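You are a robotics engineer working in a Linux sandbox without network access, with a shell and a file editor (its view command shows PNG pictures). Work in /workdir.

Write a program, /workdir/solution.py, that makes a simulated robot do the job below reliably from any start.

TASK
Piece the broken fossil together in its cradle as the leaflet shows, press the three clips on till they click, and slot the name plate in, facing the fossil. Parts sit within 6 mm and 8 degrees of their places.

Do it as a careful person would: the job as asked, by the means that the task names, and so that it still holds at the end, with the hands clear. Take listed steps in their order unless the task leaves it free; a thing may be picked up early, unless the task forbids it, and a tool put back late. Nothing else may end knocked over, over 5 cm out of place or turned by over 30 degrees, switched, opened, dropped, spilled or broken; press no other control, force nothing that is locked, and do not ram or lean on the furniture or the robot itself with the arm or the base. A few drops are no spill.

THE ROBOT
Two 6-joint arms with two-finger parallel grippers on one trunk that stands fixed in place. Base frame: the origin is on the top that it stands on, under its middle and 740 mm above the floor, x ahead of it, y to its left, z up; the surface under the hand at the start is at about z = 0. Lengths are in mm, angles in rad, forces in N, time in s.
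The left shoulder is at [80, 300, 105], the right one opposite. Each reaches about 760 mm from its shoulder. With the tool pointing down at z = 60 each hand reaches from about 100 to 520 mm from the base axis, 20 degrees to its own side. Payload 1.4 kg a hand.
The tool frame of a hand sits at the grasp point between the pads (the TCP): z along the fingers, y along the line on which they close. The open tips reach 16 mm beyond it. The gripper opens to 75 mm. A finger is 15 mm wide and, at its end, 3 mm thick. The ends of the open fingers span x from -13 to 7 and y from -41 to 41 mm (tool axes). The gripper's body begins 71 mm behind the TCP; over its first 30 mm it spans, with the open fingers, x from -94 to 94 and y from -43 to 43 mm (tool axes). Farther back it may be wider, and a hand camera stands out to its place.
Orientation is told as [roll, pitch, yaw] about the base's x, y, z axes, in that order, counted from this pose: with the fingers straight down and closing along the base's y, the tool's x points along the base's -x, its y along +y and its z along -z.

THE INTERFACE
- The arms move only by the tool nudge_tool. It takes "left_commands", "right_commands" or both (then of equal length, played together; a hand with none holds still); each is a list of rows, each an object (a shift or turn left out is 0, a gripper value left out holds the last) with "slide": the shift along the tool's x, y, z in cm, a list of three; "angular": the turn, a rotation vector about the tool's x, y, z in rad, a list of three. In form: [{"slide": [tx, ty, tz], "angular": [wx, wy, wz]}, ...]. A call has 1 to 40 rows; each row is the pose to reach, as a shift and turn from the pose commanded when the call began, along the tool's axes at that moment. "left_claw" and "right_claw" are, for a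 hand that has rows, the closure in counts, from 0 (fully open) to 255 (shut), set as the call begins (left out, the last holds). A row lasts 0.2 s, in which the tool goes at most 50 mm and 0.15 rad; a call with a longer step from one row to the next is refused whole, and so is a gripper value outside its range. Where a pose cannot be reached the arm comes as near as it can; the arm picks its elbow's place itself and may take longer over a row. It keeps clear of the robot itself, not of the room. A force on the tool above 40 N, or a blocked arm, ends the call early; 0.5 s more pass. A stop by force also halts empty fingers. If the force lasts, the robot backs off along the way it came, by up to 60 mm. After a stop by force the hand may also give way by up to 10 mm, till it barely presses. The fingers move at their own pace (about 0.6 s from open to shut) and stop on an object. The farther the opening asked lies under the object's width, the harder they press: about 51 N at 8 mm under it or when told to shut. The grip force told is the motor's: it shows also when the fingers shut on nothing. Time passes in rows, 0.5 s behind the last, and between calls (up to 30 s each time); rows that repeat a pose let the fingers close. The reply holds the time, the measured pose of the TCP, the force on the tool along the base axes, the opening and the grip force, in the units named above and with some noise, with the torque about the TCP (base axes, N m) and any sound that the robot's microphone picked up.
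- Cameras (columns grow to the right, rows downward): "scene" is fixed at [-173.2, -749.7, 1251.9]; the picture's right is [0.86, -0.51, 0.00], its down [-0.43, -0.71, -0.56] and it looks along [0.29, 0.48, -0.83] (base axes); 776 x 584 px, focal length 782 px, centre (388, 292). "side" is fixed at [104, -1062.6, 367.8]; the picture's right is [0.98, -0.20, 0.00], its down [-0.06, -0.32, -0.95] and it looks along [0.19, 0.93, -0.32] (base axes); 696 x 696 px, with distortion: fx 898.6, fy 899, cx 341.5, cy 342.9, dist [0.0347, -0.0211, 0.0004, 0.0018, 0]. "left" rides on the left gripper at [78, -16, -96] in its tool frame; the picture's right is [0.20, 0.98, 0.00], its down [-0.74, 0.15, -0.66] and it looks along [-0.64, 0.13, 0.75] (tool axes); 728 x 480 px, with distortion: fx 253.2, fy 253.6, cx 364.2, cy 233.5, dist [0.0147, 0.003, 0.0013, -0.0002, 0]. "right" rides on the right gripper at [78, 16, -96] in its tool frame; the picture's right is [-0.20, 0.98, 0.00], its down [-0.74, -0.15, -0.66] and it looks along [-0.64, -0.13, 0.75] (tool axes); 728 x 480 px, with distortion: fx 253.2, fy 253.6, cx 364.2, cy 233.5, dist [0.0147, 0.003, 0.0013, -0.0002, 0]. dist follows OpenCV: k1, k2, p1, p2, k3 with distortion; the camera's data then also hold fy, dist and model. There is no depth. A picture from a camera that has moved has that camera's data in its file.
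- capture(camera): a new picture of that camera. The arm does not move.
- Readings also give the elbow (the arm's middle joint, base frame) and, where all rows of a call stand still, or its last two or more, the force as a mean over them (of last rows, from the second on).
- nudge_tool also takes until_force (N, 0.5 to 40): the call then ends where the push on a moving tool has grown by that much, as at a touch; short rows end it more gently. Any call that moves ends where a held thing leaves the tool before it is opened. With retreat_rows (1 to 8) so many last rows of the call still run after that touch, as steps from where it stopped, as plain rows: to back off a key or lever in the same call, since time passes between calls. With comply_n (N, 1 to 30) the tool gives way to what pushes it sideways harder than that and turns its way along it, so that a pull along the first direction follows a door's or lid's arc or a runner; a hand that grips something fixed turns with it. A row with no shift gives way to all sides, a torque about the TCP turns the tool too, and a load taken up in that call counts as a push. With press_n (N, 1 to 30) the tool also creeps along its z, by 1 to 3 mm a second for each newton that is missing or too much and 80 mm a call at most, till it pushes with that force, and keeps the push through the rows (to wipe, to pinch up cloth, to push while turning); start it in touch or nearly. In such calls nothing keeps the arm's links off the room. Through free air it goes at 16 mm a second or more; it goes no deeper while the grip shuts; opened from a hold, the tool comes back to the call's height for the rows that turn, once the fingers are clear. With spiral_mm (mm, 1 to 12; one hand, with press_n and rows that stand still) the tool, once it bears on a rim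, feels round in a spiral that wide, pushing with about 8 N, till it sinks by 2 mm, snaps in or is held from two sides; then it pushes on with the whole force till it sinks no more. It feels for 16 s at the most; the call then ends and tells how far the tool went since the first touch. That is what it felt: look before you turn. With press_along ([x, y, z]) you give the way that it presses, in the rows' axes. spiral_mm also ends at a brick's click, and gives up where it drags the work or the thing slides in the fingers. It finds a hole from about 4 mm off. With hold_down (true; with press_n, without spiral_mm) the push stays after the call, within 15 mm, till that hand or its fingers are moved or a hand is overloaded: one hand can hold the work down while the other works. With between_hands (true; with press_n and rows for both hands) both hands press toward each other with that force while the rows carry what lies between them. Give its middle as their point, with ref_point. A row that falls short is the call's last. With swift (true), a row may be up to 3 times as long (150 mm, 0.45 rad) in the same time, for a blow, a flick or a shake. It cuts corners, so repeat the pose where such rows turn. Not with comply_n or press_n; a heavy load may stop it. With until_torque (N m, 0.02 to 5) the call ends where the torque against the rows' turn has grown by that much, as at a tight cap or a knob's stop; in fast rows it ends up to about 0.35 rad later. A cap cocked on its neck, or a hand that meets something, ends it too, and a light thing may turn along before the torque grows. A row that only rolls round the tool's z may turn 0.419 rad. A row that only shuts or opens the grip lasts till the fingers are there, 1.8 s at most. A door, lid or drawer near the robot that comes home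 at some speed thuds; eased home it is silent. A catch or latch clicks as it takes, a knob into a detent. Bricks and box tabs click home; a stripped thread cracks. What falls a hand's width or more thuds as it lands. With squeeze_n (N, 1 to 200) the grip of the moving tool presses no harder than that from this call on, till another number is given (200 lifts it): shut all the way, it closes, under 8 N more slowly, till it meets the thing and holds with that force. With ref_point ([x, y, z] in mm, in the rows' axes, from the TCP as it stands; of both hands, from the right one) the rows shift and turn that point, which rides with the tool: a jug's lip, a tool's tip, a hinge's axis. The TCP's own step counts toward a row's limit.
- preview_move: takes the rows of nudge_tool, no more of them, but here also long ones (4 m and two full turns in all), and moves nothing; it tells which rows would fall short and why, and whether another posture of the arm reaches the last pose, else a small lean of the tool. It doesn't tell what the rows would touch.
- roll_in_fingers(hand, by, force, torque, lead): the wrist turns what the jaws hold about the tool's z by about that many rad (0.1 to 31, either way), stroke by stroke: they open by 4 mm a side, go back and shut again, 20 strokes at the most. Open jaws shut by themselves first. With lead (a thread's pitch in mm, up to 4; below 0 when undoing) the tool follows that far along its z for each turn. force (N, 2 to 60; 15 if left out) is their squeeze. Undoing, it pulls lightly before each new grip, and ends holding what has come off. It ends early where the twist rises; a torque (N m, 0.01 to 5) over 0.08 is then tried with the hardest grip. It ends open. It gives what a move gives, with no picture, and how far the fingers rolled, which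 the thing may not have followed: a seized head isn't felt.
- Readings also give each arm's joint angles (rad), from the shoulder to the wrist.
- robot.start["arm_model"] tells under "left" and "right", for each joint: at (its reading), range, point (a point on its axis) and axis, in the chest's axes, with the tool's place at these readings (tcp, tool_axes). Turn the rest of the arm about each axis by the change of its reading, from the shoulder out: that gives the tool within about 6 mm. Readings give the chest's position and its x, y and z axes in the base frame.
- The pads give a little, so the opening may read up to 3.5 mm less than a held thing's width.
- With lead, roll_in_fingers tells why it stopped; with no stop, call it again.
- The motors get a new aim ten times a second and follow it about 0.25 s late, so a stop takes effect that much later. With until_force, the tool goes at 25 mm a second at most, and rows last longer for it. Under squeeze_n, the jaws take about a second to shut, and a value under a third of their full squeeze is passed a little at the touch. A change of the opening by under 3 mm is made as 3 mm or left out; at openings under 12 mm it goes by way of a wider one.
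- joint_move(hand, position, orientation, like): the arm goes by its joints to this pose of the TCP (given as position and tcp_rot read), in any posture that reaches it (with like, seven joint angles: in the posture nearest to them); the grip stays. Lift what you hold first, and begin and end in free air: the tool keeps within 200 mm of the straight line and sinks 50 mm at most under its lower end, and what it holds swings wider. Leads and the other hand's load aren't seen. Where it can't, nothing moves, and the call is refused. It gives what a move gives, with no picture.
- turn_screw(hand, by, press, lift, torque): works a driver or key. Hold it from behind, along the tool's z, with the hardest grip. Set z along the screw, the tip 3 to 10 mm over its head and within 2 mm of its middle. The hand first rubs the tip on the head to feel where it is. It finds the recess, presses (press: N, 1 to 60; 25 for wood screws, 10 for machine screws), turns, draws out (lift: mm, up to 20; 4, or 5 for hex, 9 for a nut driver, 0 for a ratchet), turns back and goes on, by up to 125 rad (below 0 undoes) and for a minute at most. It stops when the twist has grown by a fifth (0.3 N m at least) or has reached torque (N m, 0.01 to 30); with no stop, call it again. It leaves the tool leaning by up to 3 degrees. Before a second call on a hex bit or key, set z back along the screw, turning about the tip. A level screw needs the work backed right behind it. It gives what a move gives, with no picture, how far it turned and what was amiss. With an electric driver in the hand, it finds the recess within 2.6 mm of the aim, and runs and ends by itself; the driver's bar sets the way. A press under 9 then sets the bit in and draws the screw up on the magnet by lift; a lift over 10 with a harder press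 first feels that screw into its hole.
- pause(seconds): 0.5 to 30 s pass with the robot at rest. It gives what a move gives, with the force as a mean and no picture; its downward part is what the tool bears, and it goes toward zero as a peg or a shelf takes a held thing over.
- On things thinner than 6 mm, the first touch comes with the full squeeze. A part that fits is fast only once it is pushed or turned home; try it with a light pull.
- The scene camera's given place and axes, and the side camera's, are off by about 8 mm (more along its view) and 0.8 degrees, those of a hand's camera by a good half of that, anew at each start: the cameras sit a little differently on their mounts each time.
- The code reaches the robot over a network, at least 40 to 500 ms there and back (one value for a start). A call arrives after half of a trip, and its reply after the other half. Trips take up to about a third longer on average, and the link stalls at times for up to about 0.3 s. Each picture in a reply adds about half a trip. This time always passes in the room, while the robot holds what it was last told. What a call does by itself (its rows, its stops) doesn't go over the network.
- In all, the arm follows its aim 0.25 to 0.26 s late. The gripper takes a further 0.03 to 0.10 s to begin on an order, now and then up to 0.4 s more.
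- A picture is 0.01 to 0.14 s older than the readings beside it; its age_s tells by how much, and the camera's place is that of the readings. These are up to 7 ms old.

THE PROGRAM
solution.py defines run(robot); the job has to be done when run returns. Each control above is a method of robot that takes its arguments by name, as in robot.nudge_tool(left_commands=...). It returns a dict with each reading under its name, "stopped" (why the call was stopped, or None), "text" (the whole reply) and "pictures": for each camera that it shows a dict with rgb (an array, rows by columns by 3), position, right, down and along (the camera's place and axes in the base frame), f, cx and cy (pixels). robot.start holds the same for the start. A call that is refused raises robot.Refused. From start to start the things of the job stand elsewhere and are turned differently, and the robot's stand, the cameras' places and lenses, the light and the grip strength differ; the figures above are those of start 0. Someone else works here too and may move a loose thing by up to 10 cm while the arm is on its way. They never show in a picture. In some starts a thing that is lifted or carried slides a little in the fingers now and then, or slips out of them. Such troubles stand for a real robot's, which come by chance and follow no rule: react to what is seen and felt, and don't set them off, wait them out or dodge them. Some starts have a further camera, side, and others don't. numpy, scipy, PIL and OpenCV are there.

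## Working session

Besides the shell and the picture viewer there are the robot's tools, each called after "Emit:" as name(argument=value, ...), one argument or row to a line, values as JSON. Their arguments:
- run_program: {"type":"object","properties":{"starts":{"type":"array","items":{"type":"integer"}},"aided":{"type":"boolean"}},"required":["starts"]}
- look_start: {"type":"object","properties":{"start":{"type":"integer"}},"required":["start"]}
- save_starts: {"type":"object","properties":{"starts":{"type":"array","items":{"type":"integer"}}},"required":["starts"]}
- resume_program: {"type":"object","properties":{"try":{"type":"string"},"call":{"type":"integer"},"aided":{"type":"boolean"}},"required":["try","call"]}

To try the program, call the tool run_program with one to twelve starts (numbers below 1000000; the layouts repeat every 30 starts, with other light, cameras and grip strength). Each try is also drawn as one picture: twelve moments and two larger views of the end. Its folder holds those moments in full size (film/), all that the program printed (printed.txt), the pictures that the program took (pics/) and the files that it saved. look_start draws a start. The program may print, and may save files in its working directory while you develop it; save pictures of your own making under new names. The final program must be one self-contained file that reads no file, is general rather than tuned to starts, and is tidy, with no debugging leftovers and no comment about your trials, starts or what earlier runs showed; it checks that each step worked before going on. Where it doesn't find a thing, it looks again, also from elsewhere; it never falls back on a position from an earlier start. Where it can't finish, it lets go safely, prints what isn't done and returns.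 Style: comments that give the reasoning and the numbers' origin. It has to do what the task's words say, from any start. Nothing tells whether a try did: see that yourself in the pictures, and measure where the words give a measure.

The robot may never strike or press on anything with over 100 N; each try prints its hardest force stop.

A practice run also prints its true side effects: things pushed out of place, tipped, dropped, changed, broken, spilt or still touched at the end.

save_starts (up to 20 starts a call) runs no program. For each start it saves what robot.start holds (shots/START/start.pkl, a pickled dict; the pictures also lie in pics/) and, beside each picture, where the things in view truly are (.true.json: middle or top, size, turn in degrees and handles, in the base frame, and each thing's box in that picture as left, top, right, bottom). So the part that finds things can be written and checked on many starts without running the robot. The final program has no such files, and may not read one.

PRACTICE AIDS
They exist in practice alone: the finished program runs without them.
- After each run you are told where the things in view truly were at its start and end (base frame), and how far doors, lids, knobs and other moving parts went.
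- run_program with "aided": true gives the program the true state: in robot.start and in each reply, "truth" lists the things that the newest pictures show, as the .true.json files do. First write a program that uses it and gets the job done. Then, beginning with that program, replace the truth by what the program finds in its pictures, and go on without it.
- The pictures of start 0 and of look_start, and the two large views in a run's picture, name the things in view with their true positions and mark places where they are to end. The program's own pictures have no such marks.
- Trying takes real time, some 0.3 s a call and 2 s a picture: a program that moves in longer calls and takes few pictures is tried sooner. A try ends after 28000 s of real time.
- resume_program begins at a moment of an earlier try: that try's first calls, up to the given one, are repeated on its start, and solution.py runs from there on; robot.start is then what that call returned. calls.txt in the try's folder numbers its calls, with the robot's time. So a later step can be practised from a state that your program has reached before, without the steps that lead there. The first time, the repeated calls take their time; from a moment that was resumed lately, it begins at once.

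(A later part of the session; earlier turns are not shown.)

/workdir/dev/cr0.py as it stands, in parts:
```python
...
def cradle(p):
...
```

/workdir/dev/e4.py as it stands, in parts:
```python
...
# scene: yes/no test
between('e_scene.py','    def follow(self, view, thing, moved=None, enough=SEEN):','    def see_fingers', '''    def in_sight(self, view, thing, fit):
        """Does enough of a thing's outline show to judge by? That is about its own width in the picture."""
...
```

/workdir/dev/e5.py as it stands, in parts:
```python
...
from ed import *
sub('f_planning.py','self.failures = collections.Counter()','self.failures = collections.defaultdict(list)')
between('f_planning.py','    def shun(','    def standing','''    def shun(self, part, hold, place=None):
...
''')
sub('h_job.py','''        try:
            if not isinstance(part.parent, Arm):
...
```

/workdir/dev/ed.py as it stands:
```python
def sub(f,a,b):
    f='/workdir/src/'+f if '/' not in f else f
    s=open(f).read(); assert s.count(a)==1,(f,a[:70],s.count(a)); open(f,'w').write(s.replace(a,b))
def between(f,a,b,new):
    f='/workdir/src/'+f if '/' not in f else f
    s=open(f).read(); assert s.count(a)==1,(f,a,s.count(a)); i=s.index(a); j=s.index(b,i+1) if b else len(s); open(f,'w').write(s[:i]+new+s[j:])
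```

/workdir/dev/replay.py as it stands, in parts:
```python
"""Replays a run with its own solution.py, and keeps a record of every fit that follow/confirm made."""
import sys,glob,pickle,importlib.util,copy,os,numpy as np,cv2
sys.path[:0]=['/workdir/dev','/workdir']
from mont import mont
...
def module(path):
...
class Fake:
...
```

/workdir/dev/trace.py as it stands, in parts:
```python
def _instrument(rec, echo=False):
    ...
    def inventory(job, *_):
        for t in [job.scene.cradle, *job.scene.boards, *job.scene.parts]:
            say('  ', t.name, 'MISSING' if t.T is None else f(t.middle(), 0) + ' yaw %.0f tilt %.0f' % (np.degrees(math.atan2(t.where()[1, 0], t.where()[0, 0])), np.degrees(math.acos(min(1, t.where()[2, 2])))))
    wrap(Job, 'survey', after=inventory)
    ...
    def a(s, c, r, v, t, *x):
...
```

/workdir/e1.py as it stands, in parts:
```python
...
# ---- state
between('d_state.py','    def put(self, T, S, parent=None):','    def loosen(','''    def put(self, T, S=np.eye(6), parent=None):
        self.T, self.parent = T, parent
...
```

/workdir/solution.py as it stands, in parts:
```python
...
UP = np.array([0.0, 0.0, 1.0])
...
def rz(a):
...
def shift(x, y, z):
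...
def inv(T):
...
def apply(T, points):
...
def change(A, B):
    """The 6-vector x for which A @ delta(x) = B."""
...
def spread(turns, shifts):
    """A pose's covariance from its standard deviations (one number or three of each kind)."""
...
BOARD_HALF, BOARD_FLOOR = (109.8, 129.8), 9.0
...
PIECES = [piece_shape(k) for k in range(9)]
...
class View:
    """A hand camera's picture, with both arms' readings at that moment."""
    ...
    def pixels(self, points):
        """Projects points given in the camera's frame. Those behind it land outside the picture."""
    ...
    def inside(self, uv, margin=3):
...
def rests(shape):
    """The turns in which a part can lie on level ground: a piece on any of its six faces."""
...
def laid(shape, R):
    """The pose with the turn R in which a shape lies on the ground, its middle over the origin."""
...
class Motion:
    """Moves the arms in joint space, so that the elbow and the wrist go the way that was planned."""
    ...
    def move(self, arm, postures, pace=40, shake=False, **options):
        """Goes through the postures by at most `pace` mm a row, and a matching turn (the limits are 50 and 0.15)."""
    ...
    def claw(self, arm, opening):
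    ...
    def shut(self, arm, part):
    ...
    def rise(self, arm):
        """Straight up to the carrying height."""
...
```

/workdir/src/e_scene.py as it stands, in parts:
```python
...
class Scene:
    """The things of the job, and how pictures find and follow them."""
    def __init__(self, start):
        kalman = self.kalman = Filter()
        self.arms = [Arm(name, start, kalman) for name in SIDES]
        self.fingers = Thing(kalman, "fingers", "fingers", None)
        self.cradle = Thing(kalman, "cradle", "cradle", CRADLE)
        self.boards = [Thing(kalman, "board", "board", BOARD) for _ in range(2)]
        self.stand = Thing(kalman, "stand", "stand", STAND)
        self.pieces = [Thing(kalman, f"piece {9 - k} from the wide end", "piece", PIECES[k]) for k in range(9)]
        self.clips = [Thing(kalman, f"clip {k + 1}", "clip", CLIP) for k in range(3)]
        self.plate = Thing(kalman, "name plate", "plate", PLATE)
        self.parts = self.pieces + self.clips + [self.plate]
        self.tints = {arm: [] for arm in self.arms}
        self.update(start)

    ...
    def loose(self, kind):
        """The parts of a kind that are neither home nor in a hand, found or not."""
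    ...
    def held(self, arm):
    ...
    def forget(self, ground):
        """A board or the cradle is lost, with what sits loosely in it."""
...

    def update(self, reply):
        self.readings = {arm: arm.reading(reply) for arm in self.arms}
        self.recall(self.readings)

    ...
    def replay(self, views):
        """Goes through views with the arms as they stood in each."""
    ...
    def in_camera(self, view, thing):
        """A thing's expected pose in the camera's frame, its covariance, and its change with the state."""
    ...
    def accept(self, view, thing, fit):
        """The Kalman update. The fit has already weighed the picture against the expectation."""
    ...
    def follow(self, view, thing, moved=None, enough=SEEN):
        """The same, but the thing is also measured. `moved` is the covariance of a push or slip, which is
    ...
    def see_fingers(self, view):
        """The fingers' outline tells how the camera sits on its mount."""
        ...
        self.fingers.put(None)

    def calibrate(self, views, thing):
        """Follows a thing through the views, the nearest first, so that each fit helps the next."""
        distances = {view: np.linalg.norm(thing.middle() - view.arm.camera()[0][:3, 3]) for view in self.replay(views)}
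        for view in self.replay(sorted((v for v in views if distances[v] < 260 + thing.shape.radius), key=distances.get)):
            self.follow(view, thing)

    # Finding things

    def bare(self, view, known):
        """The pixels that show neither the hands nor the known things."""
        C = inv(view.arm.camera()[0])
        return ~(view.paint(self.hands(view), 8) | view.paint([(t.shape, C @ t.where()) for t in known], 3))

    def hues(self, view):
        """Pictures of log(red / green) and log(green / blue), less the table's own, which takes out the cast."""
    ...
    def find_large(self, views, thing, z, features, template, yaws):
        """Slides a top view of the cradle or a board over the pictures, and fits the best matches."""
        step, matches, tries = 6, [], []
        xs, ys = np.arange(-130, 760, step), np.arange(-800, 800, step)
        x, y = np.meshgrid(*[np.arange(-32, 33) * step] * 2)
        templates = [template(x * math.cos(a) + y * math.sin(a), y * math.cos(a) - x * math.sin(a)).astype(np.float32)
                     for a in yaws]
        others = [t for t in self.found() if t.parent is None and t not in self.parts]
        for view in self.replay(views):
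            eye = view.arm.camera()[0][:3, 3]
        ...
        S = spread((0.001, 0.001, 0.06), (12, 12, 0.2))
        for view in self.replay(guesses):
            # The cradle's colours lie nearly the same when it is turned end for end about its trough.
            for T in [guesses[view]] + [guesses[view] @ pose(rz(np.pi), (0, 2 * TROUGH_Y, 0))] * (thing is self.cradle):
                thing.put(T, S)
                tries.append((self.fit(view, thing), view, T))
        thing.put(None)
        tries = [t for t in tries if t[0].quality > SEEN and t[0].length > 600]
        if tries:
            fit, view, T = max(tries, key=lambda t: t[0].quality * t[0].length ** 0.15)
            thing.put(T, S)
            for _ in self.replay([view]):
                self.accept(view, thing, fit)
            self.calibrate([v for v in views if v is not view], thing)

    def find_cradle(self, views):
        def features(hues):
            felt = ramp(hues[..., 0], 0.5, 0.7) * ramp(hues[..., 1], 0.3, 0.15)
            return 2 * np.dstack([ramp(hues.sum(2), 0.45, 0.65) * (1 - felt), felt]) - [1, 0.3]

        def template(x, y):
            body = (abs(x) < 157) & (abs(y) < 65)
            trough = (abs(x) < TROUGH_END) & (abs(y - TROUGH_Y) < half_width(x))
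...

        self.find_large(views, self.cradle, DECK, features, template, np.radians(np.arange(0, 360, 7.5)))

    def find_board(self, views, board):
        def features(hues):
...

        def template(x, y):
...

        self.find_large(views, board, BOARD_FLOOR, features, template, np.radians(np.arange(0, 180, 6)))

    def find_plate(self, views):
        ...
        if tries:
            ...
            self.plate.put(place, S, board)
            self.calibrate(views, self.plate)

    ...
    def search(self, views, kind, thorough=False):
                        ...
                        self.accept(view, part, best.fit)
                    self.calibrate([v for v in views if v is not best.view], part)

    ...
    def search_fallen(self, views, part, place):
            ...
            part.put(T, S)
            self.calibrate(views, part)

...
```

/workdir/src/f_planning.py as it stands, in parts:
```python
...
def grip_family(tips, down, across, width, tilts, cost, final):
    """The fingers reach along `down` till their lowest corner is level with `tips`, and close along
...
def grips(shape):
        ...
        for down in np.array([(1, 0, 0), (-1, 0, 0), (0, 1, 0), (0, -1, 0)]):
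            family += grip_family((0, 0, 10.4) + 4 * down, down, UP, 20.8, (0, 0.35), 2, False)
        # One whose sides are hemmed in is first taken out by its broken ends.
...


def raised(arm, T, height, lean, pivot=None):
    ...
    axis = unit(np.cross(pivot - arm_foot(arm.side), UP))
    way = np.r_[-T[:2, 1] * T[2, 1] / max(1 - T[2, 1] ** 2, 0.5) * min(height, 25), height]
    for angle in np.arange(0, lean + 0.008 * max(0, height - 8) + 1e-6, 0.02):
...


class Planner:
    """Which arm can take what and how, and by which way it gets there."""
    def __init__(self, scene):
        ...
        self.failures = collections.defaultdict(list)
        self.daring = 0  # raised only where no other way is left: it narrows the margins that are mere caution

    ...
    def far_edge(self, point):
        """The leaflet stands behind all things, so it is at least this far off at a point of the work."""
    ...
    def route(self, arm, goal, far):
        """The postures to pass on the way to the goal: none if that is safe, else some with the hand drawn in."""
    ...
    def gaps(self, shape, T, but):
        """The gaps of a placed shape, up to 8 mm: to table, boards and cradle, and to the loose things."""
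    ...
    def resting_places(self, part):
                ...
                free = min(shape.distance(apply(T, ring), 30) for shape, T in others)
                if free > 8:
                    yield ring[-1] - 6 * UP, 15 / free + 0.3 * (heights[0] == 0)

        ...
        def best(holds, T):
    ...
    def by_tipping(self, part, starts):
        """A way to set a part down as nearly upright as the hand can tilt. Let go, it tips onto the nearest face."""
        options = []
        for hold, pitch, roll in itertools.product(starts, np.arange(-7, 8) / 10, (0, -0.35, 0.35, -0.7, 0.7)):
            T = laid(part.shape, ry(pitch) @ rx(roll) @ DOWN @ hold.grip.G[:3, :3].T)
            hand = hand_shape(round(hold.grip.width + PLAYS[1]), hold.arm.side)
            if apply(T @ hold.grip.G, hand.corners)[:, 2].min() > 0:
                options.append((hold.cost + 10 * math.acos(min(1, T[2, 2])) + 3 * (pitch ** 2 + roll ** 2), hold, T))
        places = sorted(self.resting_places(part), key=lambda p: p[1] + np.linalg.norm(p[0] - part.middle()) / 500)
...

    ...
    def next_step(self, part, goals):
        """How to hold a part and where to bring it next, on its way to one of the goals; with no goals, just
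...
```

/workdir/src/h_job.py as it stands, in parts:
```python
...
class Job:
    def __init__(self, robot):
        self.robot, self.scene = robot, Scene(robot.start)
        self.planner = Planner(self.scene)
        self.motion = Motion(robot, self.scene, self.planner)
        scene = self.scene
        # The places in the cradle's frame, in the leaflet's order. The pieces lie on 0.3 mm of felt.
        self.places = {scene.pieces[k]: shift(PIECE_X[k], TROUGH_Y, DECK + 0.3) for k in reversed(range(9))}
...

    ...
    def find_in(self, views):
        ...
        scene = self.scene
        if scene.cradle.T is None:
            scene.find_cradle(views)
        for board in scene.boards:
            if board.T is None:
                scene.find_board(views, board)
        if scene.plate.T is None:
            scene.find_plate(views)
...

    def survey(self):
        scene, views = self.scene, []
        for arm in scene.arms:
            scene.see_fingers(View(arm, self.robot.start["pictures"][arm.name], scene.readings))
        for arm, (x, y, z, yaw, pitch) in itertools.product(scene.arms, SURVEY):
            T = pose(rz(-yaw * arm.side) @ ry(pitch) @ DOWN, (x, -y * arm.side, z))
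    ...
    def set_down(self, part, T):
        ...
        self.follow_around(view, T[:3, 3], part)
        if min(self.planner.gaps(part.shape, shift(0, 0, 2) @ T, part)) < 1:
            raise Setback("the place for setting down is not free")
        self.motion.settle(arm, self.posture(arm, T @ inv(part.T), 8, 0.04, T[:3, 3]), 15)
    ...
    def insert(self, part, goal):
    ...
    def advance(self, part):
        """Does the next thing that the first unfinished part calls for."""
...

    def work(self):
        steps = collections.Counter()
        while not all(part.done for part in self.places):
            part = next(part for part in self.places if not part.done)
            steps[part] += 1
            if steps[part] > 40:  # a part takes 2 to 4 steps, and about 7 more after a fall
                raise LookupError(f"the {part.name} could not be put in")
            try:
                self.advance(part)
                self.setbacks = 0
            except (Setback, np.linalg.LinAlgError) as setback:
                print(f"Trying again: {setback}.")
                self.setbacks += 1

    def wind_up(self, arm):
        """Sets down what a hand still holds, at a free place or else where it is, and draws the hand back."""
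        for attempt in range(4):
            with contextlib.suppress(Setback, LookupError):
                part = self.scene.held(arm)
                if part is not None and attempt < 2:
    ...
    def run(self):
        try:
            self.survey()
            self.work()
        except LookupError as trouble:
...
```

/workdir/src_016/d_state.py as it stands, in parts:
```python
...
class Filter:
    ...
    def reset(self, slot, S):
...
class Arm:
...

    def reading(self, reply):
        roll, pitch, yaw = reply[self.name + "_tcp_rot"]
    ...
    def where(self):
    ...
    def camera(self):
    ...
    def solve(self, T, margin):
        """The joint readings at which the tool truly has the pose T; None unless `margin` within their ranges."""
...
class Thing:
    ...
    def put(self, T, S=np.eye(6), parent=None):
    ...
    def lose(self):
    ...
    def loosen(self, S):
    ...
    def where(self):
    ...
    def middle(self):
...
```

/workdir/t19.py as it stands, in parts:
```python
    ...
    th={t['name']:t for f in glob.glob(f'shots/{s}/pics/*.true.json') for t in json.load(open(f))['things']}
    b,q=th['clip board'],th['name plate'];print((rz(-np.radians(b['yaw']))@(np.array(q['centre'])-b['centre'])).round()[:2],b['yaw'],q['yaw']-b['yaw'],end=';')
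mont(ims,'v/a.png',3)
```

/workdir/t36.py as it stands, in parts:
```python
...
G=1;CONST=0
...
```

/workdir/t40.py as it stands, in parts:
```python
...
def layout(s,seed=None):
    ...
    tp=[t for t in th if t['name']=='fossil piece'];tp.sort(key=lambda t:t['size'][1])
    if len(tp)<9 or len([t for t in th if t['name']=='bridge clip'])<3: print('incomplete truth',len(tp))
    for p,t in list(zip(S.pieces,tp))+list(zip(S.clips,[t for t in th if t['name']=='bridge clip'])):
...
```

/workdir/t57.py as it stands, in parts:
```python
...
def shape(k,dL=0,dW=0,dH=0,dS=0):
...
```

View /workdir/v/a.png

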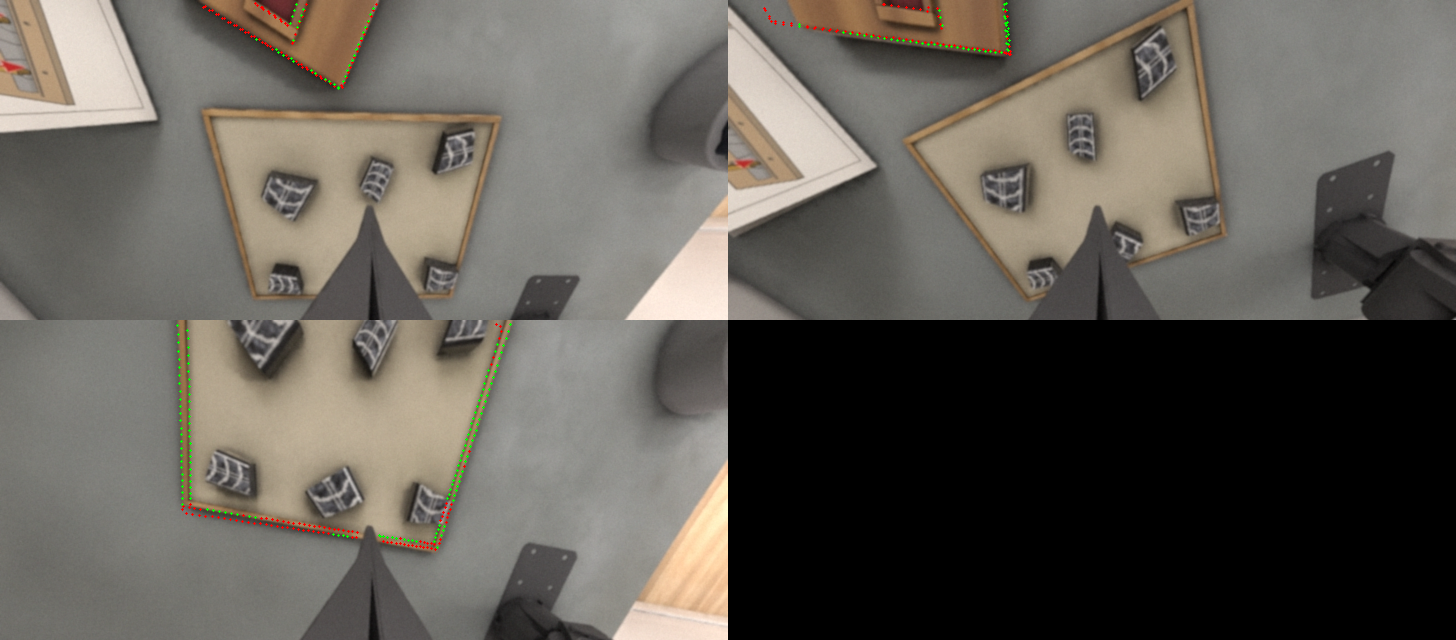

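```bash
cd /workdir && cat > dev/e6.py <<'EOF'
import sys; sys.path.insert(0,'/workdir/dev')
from ed import *
between('e_scene.py','    def calibrate(','    # Finding things','''    def calibrate(self, pairs):
        """Follows things through views, given as pairs (view, thing). The fullest and nearest sights come
        first and each helps the next: a fit to a mere corner goes wrong unless the arm is well known by then."""
        ranks = {}
        for view, thing in pairs:
            for _ in self.replay([view]):
                T = inv(view.arm.camera()[0]) @ thing.where()
                distance = np.linalg.norm(apply(T, thing.shape.centre))
                if distance < 260 + thing.shape.radius:
                    ranks[view, thing] = distance / 1000 - view.inside(view.pixels(apply(T, thing.shape.skin))).mean()
        for view, thing in sorted(ranks, key=ranks.get):
            for _ in self.replay([view]):
                self.follow(view, thing)

''')
sub('e_scene.py','''        """Slides a top view of the cradle or a board over the pictures, and fits the best matches."""''',
'''        """Slides a top view of the cradle or a board over the pictures, and fits the best matches. Gives the
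        view in which it was found, if any."""''')
sub('e_scene.py','''        if tries:
            fit, view, T = max(tries, key=lambda t: t[0].quality * t[0].length ** 0.15)
            thing.put(T, S)
            for _ in self.replay([view]):
                self.accept(view, thing, fit)
            self.calibrate([v for v in views if v is not view], thing)
''','''        if not tries:
            return None
        fit, view, T = max(tries, key=lambda t: t[0].quality * t[0].length ** 0.15)
        thing.put(T, S)
        for _ in self.replay([view]):
            self.accept(view, thing, fit)
        return view
''')
sub('e_scene.py','        self.find_large(views, self.cradle,','        return self.find_large(views, self.cradle,')
sub('e_scene.py','''        self.find_large(views, board, BOARD_FLOOR, features, template, np.radians(np.arange(0, 180, 6)))
''','''        return self.find_large(views, board, BOARD_FLOOR, features, template, np.radians(np.arange(0, 180, 6)))

    def find_ground(self, views):
        """Finds the cradle and the boards. Seeing them again in the other views tells the arms' errors."""
        found_in = {t: self.find_cradle(views) if t is self.cradle else self.find_board(views, t)
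                    for t in [self.cradle, *self.boards] if t.T is None}
        self.calibrate((view, t) for t, first in found_in.items() for view in views if first not in (None, view))
''')
sub('e_scene.py','self.calibrate(views, self.plate)','self.calibrate((view, self.plate) for view in views)')
sub('e_scene.py','self.calibrate([v for v in views if v is not best.view], part)','self.calibrate((view, part) for view in views if view is not best.view)')
sub('e_scene.py','self.calibrate(views, part)','self.calibrate((view, part) for view in views)')
sub('e_scene.py','''    def update(self, reply):''','''    def forget_all(self):
        """A wrong match can spoil what is known of the arms, and with it all else. What is home or held stays so."""
        for part in self.loose("piece") + self.loose("clip") + self.loose("plate"):
            part.lose()
        for ground in [self.cradle, *self.boards]:
            self.forget(ground)
        for arm in self.arms:
            arm.forget()
            if self.held(arm):
                self.held(arm).loosen(spread(0.02, 2))

    def update(self, reply):''')
sub('d_state.py','''    def reading(self, reply):''','''    def forget(self):
        self.errors = self.MEAN.copy()
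        self.kalman.reset(self.slot, np.diag(self.DEVIATION ** 2))

    def reading(self, reply):''')
sub('h_job.py','''        if scene.cradle.T is None:
            scene.find_cradle(views)
        for board in scene.boards:
            if board.T is None:
                scene.find_board(views, board)
        if scene.plate.T is None:''','''        scene.find_ground(views)
        if scene.plate.T is None:''')
sub('h_job.py','''        scene, views = self.scene, []
        for arm in scene.arms:
            scene.see_fingers(View(arm, self.robot.start["pictures"][arm.name], scene.readings))
''','''        """Gets to know the arms and the table from scratch."""
        scene, views = self.scene, []
        scene.forget_all()
        for view in scene.replay(self.first_views):
            scene.see_fingers(view)
''')
sub('h_job.py','''        self.robot, self.scene = robot, Scene(robot.start)
        self.planner = Planner(self.scene)
        self.motion = Motion(robot, self.scene, self.planner)
        scene = self.scene
''','''        scene = self.scene = Scene(robot.start)
        self.planner = Planner(scene)
        self.motion = Motion(robot, scene, self.planner)
        self.first_views = [View(arm, robot.start["pictures"][arm.name], scene.readings) for arm in scene.arms]
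''')
between('h_job.py','    def work(self):','    def wind_up','''    def work(self):
        steps, failed = collections.Counter(), collections.Counter()
        self.survey()
        while not all(part.done for part in self.places):
            part = next(part for part in self.places if not part.done)
            steps[part] += 1
            if steps[part] > 45:  # a part takes 2 to 4 steps, and about 7 more after a fall
                raise LookupError(f"the {part.name} could not be put in")
            try:
                self.advance(part)
                self.setbacks = 0
            except (Setback, np.linalg.LinAlgError) as setback:
                print(f"Trying again: {setback}.")
                self.setbacks += 1
                failed[part] += 1
                if failed[part] % 6 == 0:
                    self.survey()

''')
sub('h_job.py','''            self.survey()
            self.work()''','''            self.work()''')
sub('h_job.py','''        if min(self.planner.gaps(part.shape, shift(0, 0, 2) @ T, part)) < 1:
''','''        if min(self.planner.gaps(part.shape, shift(0, 0, 4) @ T, part)) < 1:
            self.planner.blocked.append(T[:3, 3])
''')
sub('f_planning.py','''        self.daring = 0  #''','''        self.blocked = []  # places that did not prove free for setting down
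        self.daring = 0  #''')
sub('f_planning.py','''                if free > 8:
''','''                if free > 8 and all(np.hypot(x - p[0], y - p[1]) > 35 for p in self.blocked):
''')
EOF
python dev/e6.py && python dev/build.py dev/trace.py dev/rec.py && cat > t63.py <<'EOF'
import sys,os,time; sys.path.insert(0,'dev')
from replay import *
def ev(run,path):
    m=module(path);robot=Fake(run,60);job=m.Job(robot);m.print=lambda *a:None
    log=[];old=m.Scene.accept
    def new(s,view,thing,fit):
        if thing.kind in('cradle','board'):
            T,S,J=s.in_camera(view,thing);x=m.change(T,fit.T);log.append((x@np.linalg.solve(S,x),fit.quality))
        old(s,view,thing,fit)
    m.Scene.accept=new
    job.survey();S=job.scene;th=robot.start['truth']
    A=[];B=[]
    for t in [S.cradle,*S.boards,*S.parts]:
        if t.T is None: continue
        c=[np.array(x['centre'],float) for x in th if t.kind in x['name'].replace('bridge clip','clip!').replace('clip board','board').replace('clip!','clip')]
        p=t.middle();A.append(p[:2]);B.append(min(c,key=lambda q:np.linalg.norm(q-p))[:2])
    A=np.array(A);B=np.array(B);a=A-A.mean(0);b=B-B.mean(0);u,_,v=np.linalg.svd(a.T@b);r=np.linalg.norm(a@u@v-b,axis=1)
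    log=np.array(log)
    return 'n%d abs %2.0f rel %4.1f fits %2d chi %2.0f minq %.2f'%(len(A),np.linalg.norm(A-B,axis=1).max(),r.max(),len(log),log[:,0].max(),log[:,1].min())
runs=sorted(sum((glob.glob('runs/'+a+'*') for a in sys.argv[2:]),[]))
for run in runs[int(sys.argv[1])::2]:
    print(run[5:],ev(run,'solution.py'),flush=True)
EOF
export OMP_NUM_THREADS=1; (timeout 560 python t63.py 0 018 017 > o0.txt 2>&1 &  timeout 560 python t63.py 1 018 017 > o1.txt 2>&1; wait); sort o0.txt o1.txt
```

```text
2224 lines
017_start0 n16 abs 10 rel  2.4 fits 27 chi  5 minq 0.68
017_start1 n16 abs  9 rel  1.1 fits 26 chi  5 minq 0.76
017_start19 n16 abs  6 rel  1.5 fits 26 chi  3 minq 0.56
017_start2 n16 abs  8 rel  4.6 fits 26 chi  4 minq 0.74
017_start24 n16 abs 14 rel  1.9 fits 26 chi  5 minq 0.64
017_start27 n16 abs 12 rel  1.4 fits 26 chi  7 minq 0.63
017_start3 n15 abs  8 rel  1.1 fits 25 chi  5 minq 0.64
017_start8 n16 abs 15 rel  4.8 fits 25 chi  5 minq 0.69
018_start34 n16 abs 15 rel  1.3 fits 25 chi 10 minq 0.68
018_start35 n16 abs  8 rel  1.5 fits 25 chi  7 minq 0.65
018_start36 n15 abs 14 rel  2.0 fits 25 chi  8 minq 0.64
018_start39 n15 abs  8 rel  3.9 fits 28 chi  5 minq 0.75
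018_start40 n14 abs 14 rel 12.2 fits 26 chi  6 minq 0.66
018_start42 n16 abs  7 rel  2.0 fits 24 chi  6 minq 0.74
018_start43 n16 abs  9 rel  1.6 fits 25 chi  9 minq 0.71
018_start44 n16 abs 14 rel  2.6 fits 25 chi 13 minq 0.64
018_start45 n16 abs 15 rel 12.7 fits 24 chi  6 minq 0.69
018_start47 n16 abs 10 rel  2.2 fits 27 chi  4 minq 0.62
```

```bash
cd /workdir && awk '$1>=262 && $1<=600' runs/018_start40/trace.txt | grep -E "PRINT|FOUND|STEP|INSTALL|FIND" | sed -E "s/ from the wide end//; s/Trying again: //; s/'//g" | cut -c1-125
```

```text
269 STEP (home, right, 0.4, [0.00 -0.02 -1.00], [0.6 0.3 22.1], [222 -218 26], tilt 0, daring, 0)
271 PRINT the piece 7 slipped out.
271 FIND piece 7
277   FOUND [246 -101 17] up [0.13 -0.99 0.00] x [-0.49 -0.86 0.13]
277 STEP (down, left, 12.6, [0.00 1.00 0.00], [0.0 -12.0 10.4], [239 -58 12], tilt 50, daring, 0)
289 STEP (down, left, 9.6, [-0.02 1.00 -0.06], [-0.3 -12.6 11.0], [255 91 20], tilt 46, daring, 0)
297 FIND piece 7
304   FOUND [281 85 21] up [0.12 -0.99 0.09] x [-0.20 -0.97 0.12]
304 STEP (down, left, 12.9, [0.34 0.94 0.00], [-5.5 -13.2 10.4], [279 94 25], tilt 50, daring, 0)
312 STEP (down, left, 10.0, [0.41 0.91 -0.02], [-9.2 -8.6 10.2], [279 94 25], tilt 49, daring, 0)
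317 PRINT out of reach.
317 STEP (down, left, 10.0, [0.81 0.59 -0.02], [-14.4 -10.7 10.4], [280 94 27], tilt 49, daring, 0)
321 PRINT the piece 7 slipped out.
321 FIND piece 7
324   FOUND [351 79 20] up [0.01 -0.05 1.00] x [-0.74 0.67 0.01]
324 STEP (home, right, 0.9, [0.15 0.00 -0.99], [-1.1 0.0 24.3], [222 -218 26], tilt 0, daring, 0)
335 STEP (home, right, 0.4, [0.15 -0.03 -0.99], [-1.1 0.7 24.0], [222 -218 26], tilt 0, daring, 0)
350 ==== INSTALL piece 8 t=661
350 STEP (home, right, 0.8, [0.00 0.00 -1.00], [0.7 0.0 23.5], [191 -216 26], tilt 0, daring, 0)
358 STEP (home, right, 0.4, [-0.01 -0.01 -1.00], [0.8 0.4 24.1], [191 -216 26], tilt 0, daring, 0)
372 ==== INSTALL piece 9 t=697
372 STEP (down, left, 3.5, [0.00 0.00 -1.00], [-2.5 0.0 23.5], [328 88 9], tilt 0, daring, 0)
381 PRINT the piece 9 slipped out.
381 FIND piece 9
387   FOUND [435 164 20] up [-0.04 0.04 -1.00] x [0.98 0.18 -0.04]
387 STEP (down, left, 19.3, [0.80 0.00 0.61], [-16.0 0.0 -1.7], [399 163 30], tilt 87, daring, 0)
389 PRINT no room for the fingers at the piece 9.
389 STEP (down, left, 22.0, [0.61 0.00 0.80], [-12.2 0.0 -5.6], [397 163 35], tilt 100, daring, 0)
398 STEP (down, left, 19.5, [0.59 0.04 0.80], [-10.9 0.0 -7.2], [398 185 36], tilt 101, daring, 0)
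400 PRINT the piece 9 slipped out.
400 FIND piece 9
406   FOUND [380 176 20] up [-0.03 -1.00 0.02] x [0.75 -0.66 -0.03]
406 STEP (down, left, 12.6, [0.00 1.00 0.00], [0.0 -12.0 10.4], [366 182 19], tilt 50, daring, 0)
414 STEP (down, left, 10.2, [-0.07 1.00 -0.01], [0.6 -10.7 10.4], [367 183 20], tilt 50, daring, 0)
424 FIND piece 9
430   FOUND [391 165 22] up [0.02 -1.00 0.04] x [-0.41 -0.91 0.02]
430 STEP (down, left, 12.6, [0.00 1.00 0.00], [0.0 -12.0 10.4], [397 184 19], tilt 50, daring, 0)
439 STEP (down, left, 10.1, [-0.03 1.00 -0.01], [-0.1 -12.5 10.0], [397 162 19], tilt 49, daring, 0)
448 FIND piece 9
454   FOUND [395 146 22] up [0.05 -0.99 0.11] x [-1.00 0.00 0.05]
454 STEP (down, left, 12.9, [-0.34 0.94 0.00], [5.5 -13.2 10.4], [397 162 21], tilt 50, daring, 0)
463 STEP (down, left, 10.3, [-0.39 0.92 0.01], [5.6 -13.4 9.7], [397 161 22], tilt 51, daring, 0)
472 FIND piece 9
478   FOUND [394 143 20] up [0.03 -1.00 0.03] x [-0.99 0.17 0.03]
478 STEP (down, left, 14.6, [0.00 1.00 0.00], [0.0 -12.0 10.4], [397 140 19], tilt 50, daring, 0)
487 STEP (down, left, 10.2, [-0.01 1.00 0.00], [-0.4 -12.5 10.2], [397 140 19], tilt 50, daring, 0)
498 FIND piece 9
504   FOUND [394 123 22] up [0.03 -1.00 0.02] x [-1.00 -0.05 0.03]
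504 STEP (down, left, 14.9, [-0.34 0.94 0.00], [5.5 -13.2 10.4], [397 140 21], tilt 50, daring, 0)
513 STEP (down, left, 10.2, [-0.39 0.92 0.00], [6.1 -12.3 10.0], [397 139 22], tilt 50, daring, 0)
523 FIND piece 9
525   FOUND [395 145 19] up [-0.00 0.00 1.00] x [-0.98 0.22 -0.00]
525 STEP (home, right, 3.6, [-0.43 0.00 -0.90], [4.5 0.0 24.6], [161 -214 26], tilt 0, daring, 0)
536 STEP (home, right, 0.4, [-0.44 0.00 -0.90], [4.2 0.7 22.9], [161 -214 26], tilt 0, daring, 0)
552 ==== INSTALL clip 1 t=1106
558 STEP (pass, right, 2.4, [1.00 0.00 0.00], [-12.7 -19.0 27.8], [253 -7 112], tilt 28, daring, 0)
560 PRINT the clip 1 is not where it was.
560 STEP (pass, right, 2.9, [1.00 0.00 0.00], [-12.7 -38.0 6.0], [318 -9 116], tilt 49, daring, 0)
562 PRINT the clip 1 is not where it was.
562 STEP (pass, right, 3.0, [1.00 0.00 0.00], [-12.7 -38.0 12.0], [318 -9 116], tilt 49, daring, 0)
570 STEP (pass, right, 2.0, [1.00 -0.06 -0.03], [-15.3 -36.7 13.1], [253 -7 112], tilt 27, daring, 0)
583 STEP (down, left, 3.2, [0.02 0.01 -1.00], [-0.2 0.2 39.6], [284 110 9], tilt 0, daring, 0)
592 STEP (home, right, 0.8, [0.00 0.00 -1.00], [0.0 0.0 40.2], [378 -228 26], tilt 0, daring, 0)
```

```bash
cd /workdir && W=120 ./tr 018_start43 168 176 | grep -v HOME; echo; W=120 ./tr 018_start47 36 44| grep -v HOME; echo;  W=130 ./tr 018_start45 126 133 | grep -v -E "HOME|shows"
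```

```text
169     see piece 9  True 0.74 0.74 L449 [-0.0 0.0 -0.0][-0.3 0.1 -0.2] 
169     see piece 6  True 0.81 L528 [-0.2 0.6 0.0][-0.5 -0.5 0.2] 
170     settle miss [0.4 -0.5 0.5] [-1 -6 5 -9 0 2]
171     see piece 6  False 0.00 0.00 L645  
171 PRINT Trying again: the piece 6 from the wide end is not under the fingers.
171 STEP ('home', 'left', '2.0', '[0.43 0.00 -0.90]', '[-9.4 0.0 24.6]', '[237 -162 26]', 'tilt 0', 'daring', 0)
171 PICK piece 6 from the wide end
174     see piece 9  True 0.85 0.86 L417 [-0.0 0.1 -0.0][-0.0 0.0 0.5] 
174     see piece 6  False 0.00 L554  
174 PRINT Trying again: the piece 6 from the wide end is not where it was.
174 STEP ('home', 'left', '1.2', '[0.15 0.00 -0.99]', '[-4.8 0.0 24.3]', '[237 -162 26]', 'tilt 0', 'daring', 0)
174 PICK piece 6 from the wide end
176     see piece 9  True 0.72 0.71 L737 [-0.1 0.1 0.0][-0.0 0.1 0.1] 
176     see piece 6  True 0.86 L537 [0.0 1.4 0.2][-0.9 -0.2 0.4] 

 37     see piece 9  True 0.62 0.64 L343 [0.0 -0.0 -0.0][0.2 0.3 0.1] 
 37     see piece 7  True 0.79 0.80 L425 [0.0 -0.1 -0.1][-1.8 0.0 0.8] 
 37     see piece 6  True 0.66 0.66 L584 [0.0 0.0 0.1][-0.5 -0.3 0.1] 
 37     see piece 4  True 0.72 0.72 L385 [-0.7 0.3 0.1][-0.2 -0.4 1.5] 
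 37     see piece 1  True 0.83 L581 [0.0 -1.0 -0.0][0.9 -0.1 0.5] 
 38     settle miss [0.2 0.2 -0.4] [0 2 -0 -1 1 2]
 39     see piece 1  False 0.00 0.08 L632  
 39 PRINT Trying again: the piece 1 from the wide end is not under the fingers.
 39 STEP ('home', 'left', '2.3', '[0.30 0.00 -0.96]', '[-3.6 0.0 24.6]', '[348 -127 26]', 'tilt 0', 'daring', 0)
 39 PICK piece 1 from the wide end
 42     see piece 9  True 0.66 0.68 L437 [0.0 -0.0 -0.0][-0.3 0.1 0.0] 
 42     see piece 7  True 0.80 0.81 L407 [0.0 -0.1 -0.0][-0.3 -0.1 0.2] 
 42     see piece 6  True 0.64 0.64 L625 [0.0 0.0 0.1][-0.0 0.0 -0.0] 
 42     see piece 4  True 0.75 0.73 L394 [-0.1 -0.0 0.0][0.1 0.0 0.0] 
 42     see piece 1  False 0.01 L592  
 42 PRINT Trying again: the piece 1 from the wide end is not where it was.
 42 STEP ('home', 'left', '2.8', '[0.43 0.00 -0.90]', '[-5.8 0.0 24.6]', '[348 -127 26]', 'tilt 0', 'daring', 0)
 42 PICK piece 1 from the wide end
 44     see piece 7  True 0.74 0.75 L635 [0.1 0.1 -0.1][0.1 0.0 0.1] 
 44     see piece 6  None 0.00 L0  
 44     see piece 4  True 0.68 0.69 L511 [0.1 0.0 0.0][-0.1 0.1 -0.1] 
 44     see piece 1  True 0.78 L604 [-0.0 -0.7 0.5][0.3 -0.0 0.0] 

126     see piece 4  True 0.76 0.76 L769 [0.7 0.4 -0.1][-1.0 -0.1 0.4] inhand [0.7 0.4 -0.0][-0.9 -0.1 0.3]
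126 STEP ('home', 'left', '2.4', '[0.16 -0.01 -0.99]', '[-1.9 0.4 24.0]', '[301 -171 26]', 'tilt 0', 'daring', 0)
126 INSERT piece 4 from the wide end
128     see piece 4  True 0.73 0.73 L762 [-0.1 0.3 0.0][-0.1 -0.1 0.0] inhand [-0.1 0.3 0.0][-0.1 -0.1 0.0]
128   OFFSET [-3.8 -2.4 0.6][-0.6 -0.8 46.3]
131     settle miss [-0.8 0.4 0.7] [-0 -3 2 -0 -4 10]
132   OFFSET [-3.9 -2.6 0.6][-1.9 0.1 27.6]
132 PRINT Trying again: out of reach.
132 STEP ('down', 'left', '3.5', '[0.16 -0.01 -0.99]', '[-1.9 0.4 24.0]', '[372 -44 0]', 'tilt 0', 'daring', 0)
132 SET_DOWN piece 4 from the wide end
```

```bash
cd /workdir && cat > dev/e7.py <<'EOF'
import sys; sys.path.insert(0,'/workdir/dev')
from ed import *
sub('f_planning.py','family += grip_family((0, 0, 10.4) + 4 * down, down, UP, 20.8, (0, 0.35), 2, False)','family += grip_family((0, 0, 10.4) + down, down, UP, 20.8, (0, 0.35), 2, False)')
sub('f_planning.py','max(1 - T[2, 1] ** 2, 0.5)','max(1 - T[2, 1] ** 2, 0.25)')
sub('f_planning.py','''        """A way to set a part down as nearly upright as the hand can tilt. Let go, it tips onto the nearest face."""
        options = []
        for hold, pitch, roll in itertools.product(starts, np.arange(-7, 8) / 10, (0, -0.35, 0.35, -0.7, 0.7)):
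''','''        """A way to set a part down as nearly upright as the hand can tilt: some 40 degrees toward its broad
        side and 57 toward a finger, before its body meets the table. Let go, the part tips onto the nearest face."""
        options = []
        for hold, pitch, roll in itertools.product(starts, np.arange(-7, 8) / 10, (0, -0.4, 0.4, -0.8, 0.8, -1, 1)):
''')
sub('f_planning.py','''            if apply(T @ hold.grip.G, hand.corners)[:, 2].min() > 0:
''','''            if apply(T @ hold.grip.G, hand.corners)[:, 2].min() > -1 and math.cos(pitch) * math.cos(roll) > 0.52:
''')
EOF
python dev/e7.py && cat > dev/sabotage.py <<'EOF'


_inst0 = _instrument
def _instrument(rec, echo=False):
    out = _inst0(rec, echo)
    rng = np.random.default_rng(int(abs(rec.start['left_position'][0] * 10 + rec.start['right_position'][2] * 1000)))
    todo = {'piece %d' % rng.integers(1, 5), 'piece %d' % rng.integers(5, 10), 'clip %d' % rng.integers(1, 4), 'name pl'}
    flag = {}
    old_insert, old_travel = Job.insert, Motion.travel
    def insert(j, part, goal):
        flag['on'] = part.name[:7] in todo
        try: return old_insert(j, part, goal)
        finally: flag['on'] = False
    def travel(m, arm, goal, far=0, opening=None):
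        part = m.scene.held(arm)
        if part is None or not flag.get('on'): return old_travel(m, arm, goal, far, opening)
        todo.discard(part.name[:7]); flag['on'] = False
        m.rise(arm); route = m.planner.route(arm, goal, max(far, m.planner.far_edge(arm.where()[:3, 3])))
        a = ([arm.command] + route)[-2]; f = rng.uniform(0.45, 0.95)
        m.move(arm, route[:-1] + [a + f * (goal - a)])
        print('SABOTAGE', part.name, 'f %.2f' % f, (inv(m.scene.cradle.T) @ part.where())[:3, 3].round())
        m.move(arm, [a + min(1, f + 0.12) * (goal - a)], 20, **m.claw(arm, arm.opening + 14))
        m.shut(arm, part)
    Job.insert, Motion.travel = insert, travel
    return out
EOF
python dev/build.py dev/trace.py dev/sabotage.py dev/rec.py && python -c "import solution" && cat > t64.py <<'EOF'
import sys; sys.path.insert(0,'dev')
from replay import *
m,job,robot=replay('runs/018_start40',34,None,'solution.py')
S=job.scene
for k in (0,2,4,8):
  for r,rest in enumerate(m.rests(m.PIECES[k])):
    if r==0: continue
    p=S.pieces[k];keep=p.T;p.T=m.shift(330,-40,0)@m.laid(p.shape,m.rz(0.5+r)@rest)
    s=job.planner.next_step(p,[S.cradle.T@job.places[p]])
    print(k,r,s and (s.kind,s.hold.grip.G[:3,2].round(1),'tilt %.0f'%np.degrees(np.arccos(min(1,s.T[2,2]))),'d',job.planner.daring));p.T=keep
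EOF
OMP_NUM_THREADS=1 timeout 500 python t64.py
```

```text
2250 lines
0 1 ('down', array([-0.6,  0. ,  0.8]), 'tilt 103', 'd', 0)
0 2 ('down', array([-0.8,  0. , -0.6]), 'tilt 13', 'd', 0)
0 3 ('down', array([ 0.8,  0. , -0.6]), 'tilt 13', 'd', 0)
0 4 ('down', array([0., 1., 0.]), 'tilt 33', 'd', 0)
0 5 ('down', array([-0.3, -0.9,  0. ]), 'tilt 33', 'd', 0)
2 1 ('down', array([-0.6,  0. ,  0.8]), 'tilt 100', 'd', 0)
2 2 ('down', array([-0.8,  0. , -0.6]), 'tilt 13', 'd', 0)
2 3 ('down', array([ 0.8,  0. , -0.6]), 'tilt 13', 'd', 0)
2 4 ('down', array([0., 1., 0.]), 'tilt 33', 'd', 0)
2 5 ('down', array([ 0., -1.,  0.]), 'tilt 33', 'd', 0)
4 1 ('down', array([-0.6,  0. ,  0.8]), 'tilt 100', 'd', 0)
4 2 ('down', array([-0.9,  0. , -0.5]), 'tilt 21', 'd', 0)
4 3 ('down', array([ 0.8,  0. , -0.6]), 'tilt 13', 'd', 0)
4 4 ('down', array([0., 1., 0.]), 'tilt 33', 'd', 0)
4 5 ('down', array([ 0., -1.,  0.]), 'tilt 33', 'd', 0)
8 1 ('down', array([0.6, 0. , 0.8]), 'tilt 103', 'd', 0)
8 2 ('down', array([-0.8,  0. , -0.6]), 'tilt 13', 'd', 0)
8 3 ('down', array([ 0.8,  0. , -0.6]), 'tilt 13', 'd', 0)
8 4 ('down', array([0., 1., 0.]), 'tilt 33', 'd', 0)
8 5 ('down', array([ 0., -1.,  0.]), 'tilt 33', 'd', 0)
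```

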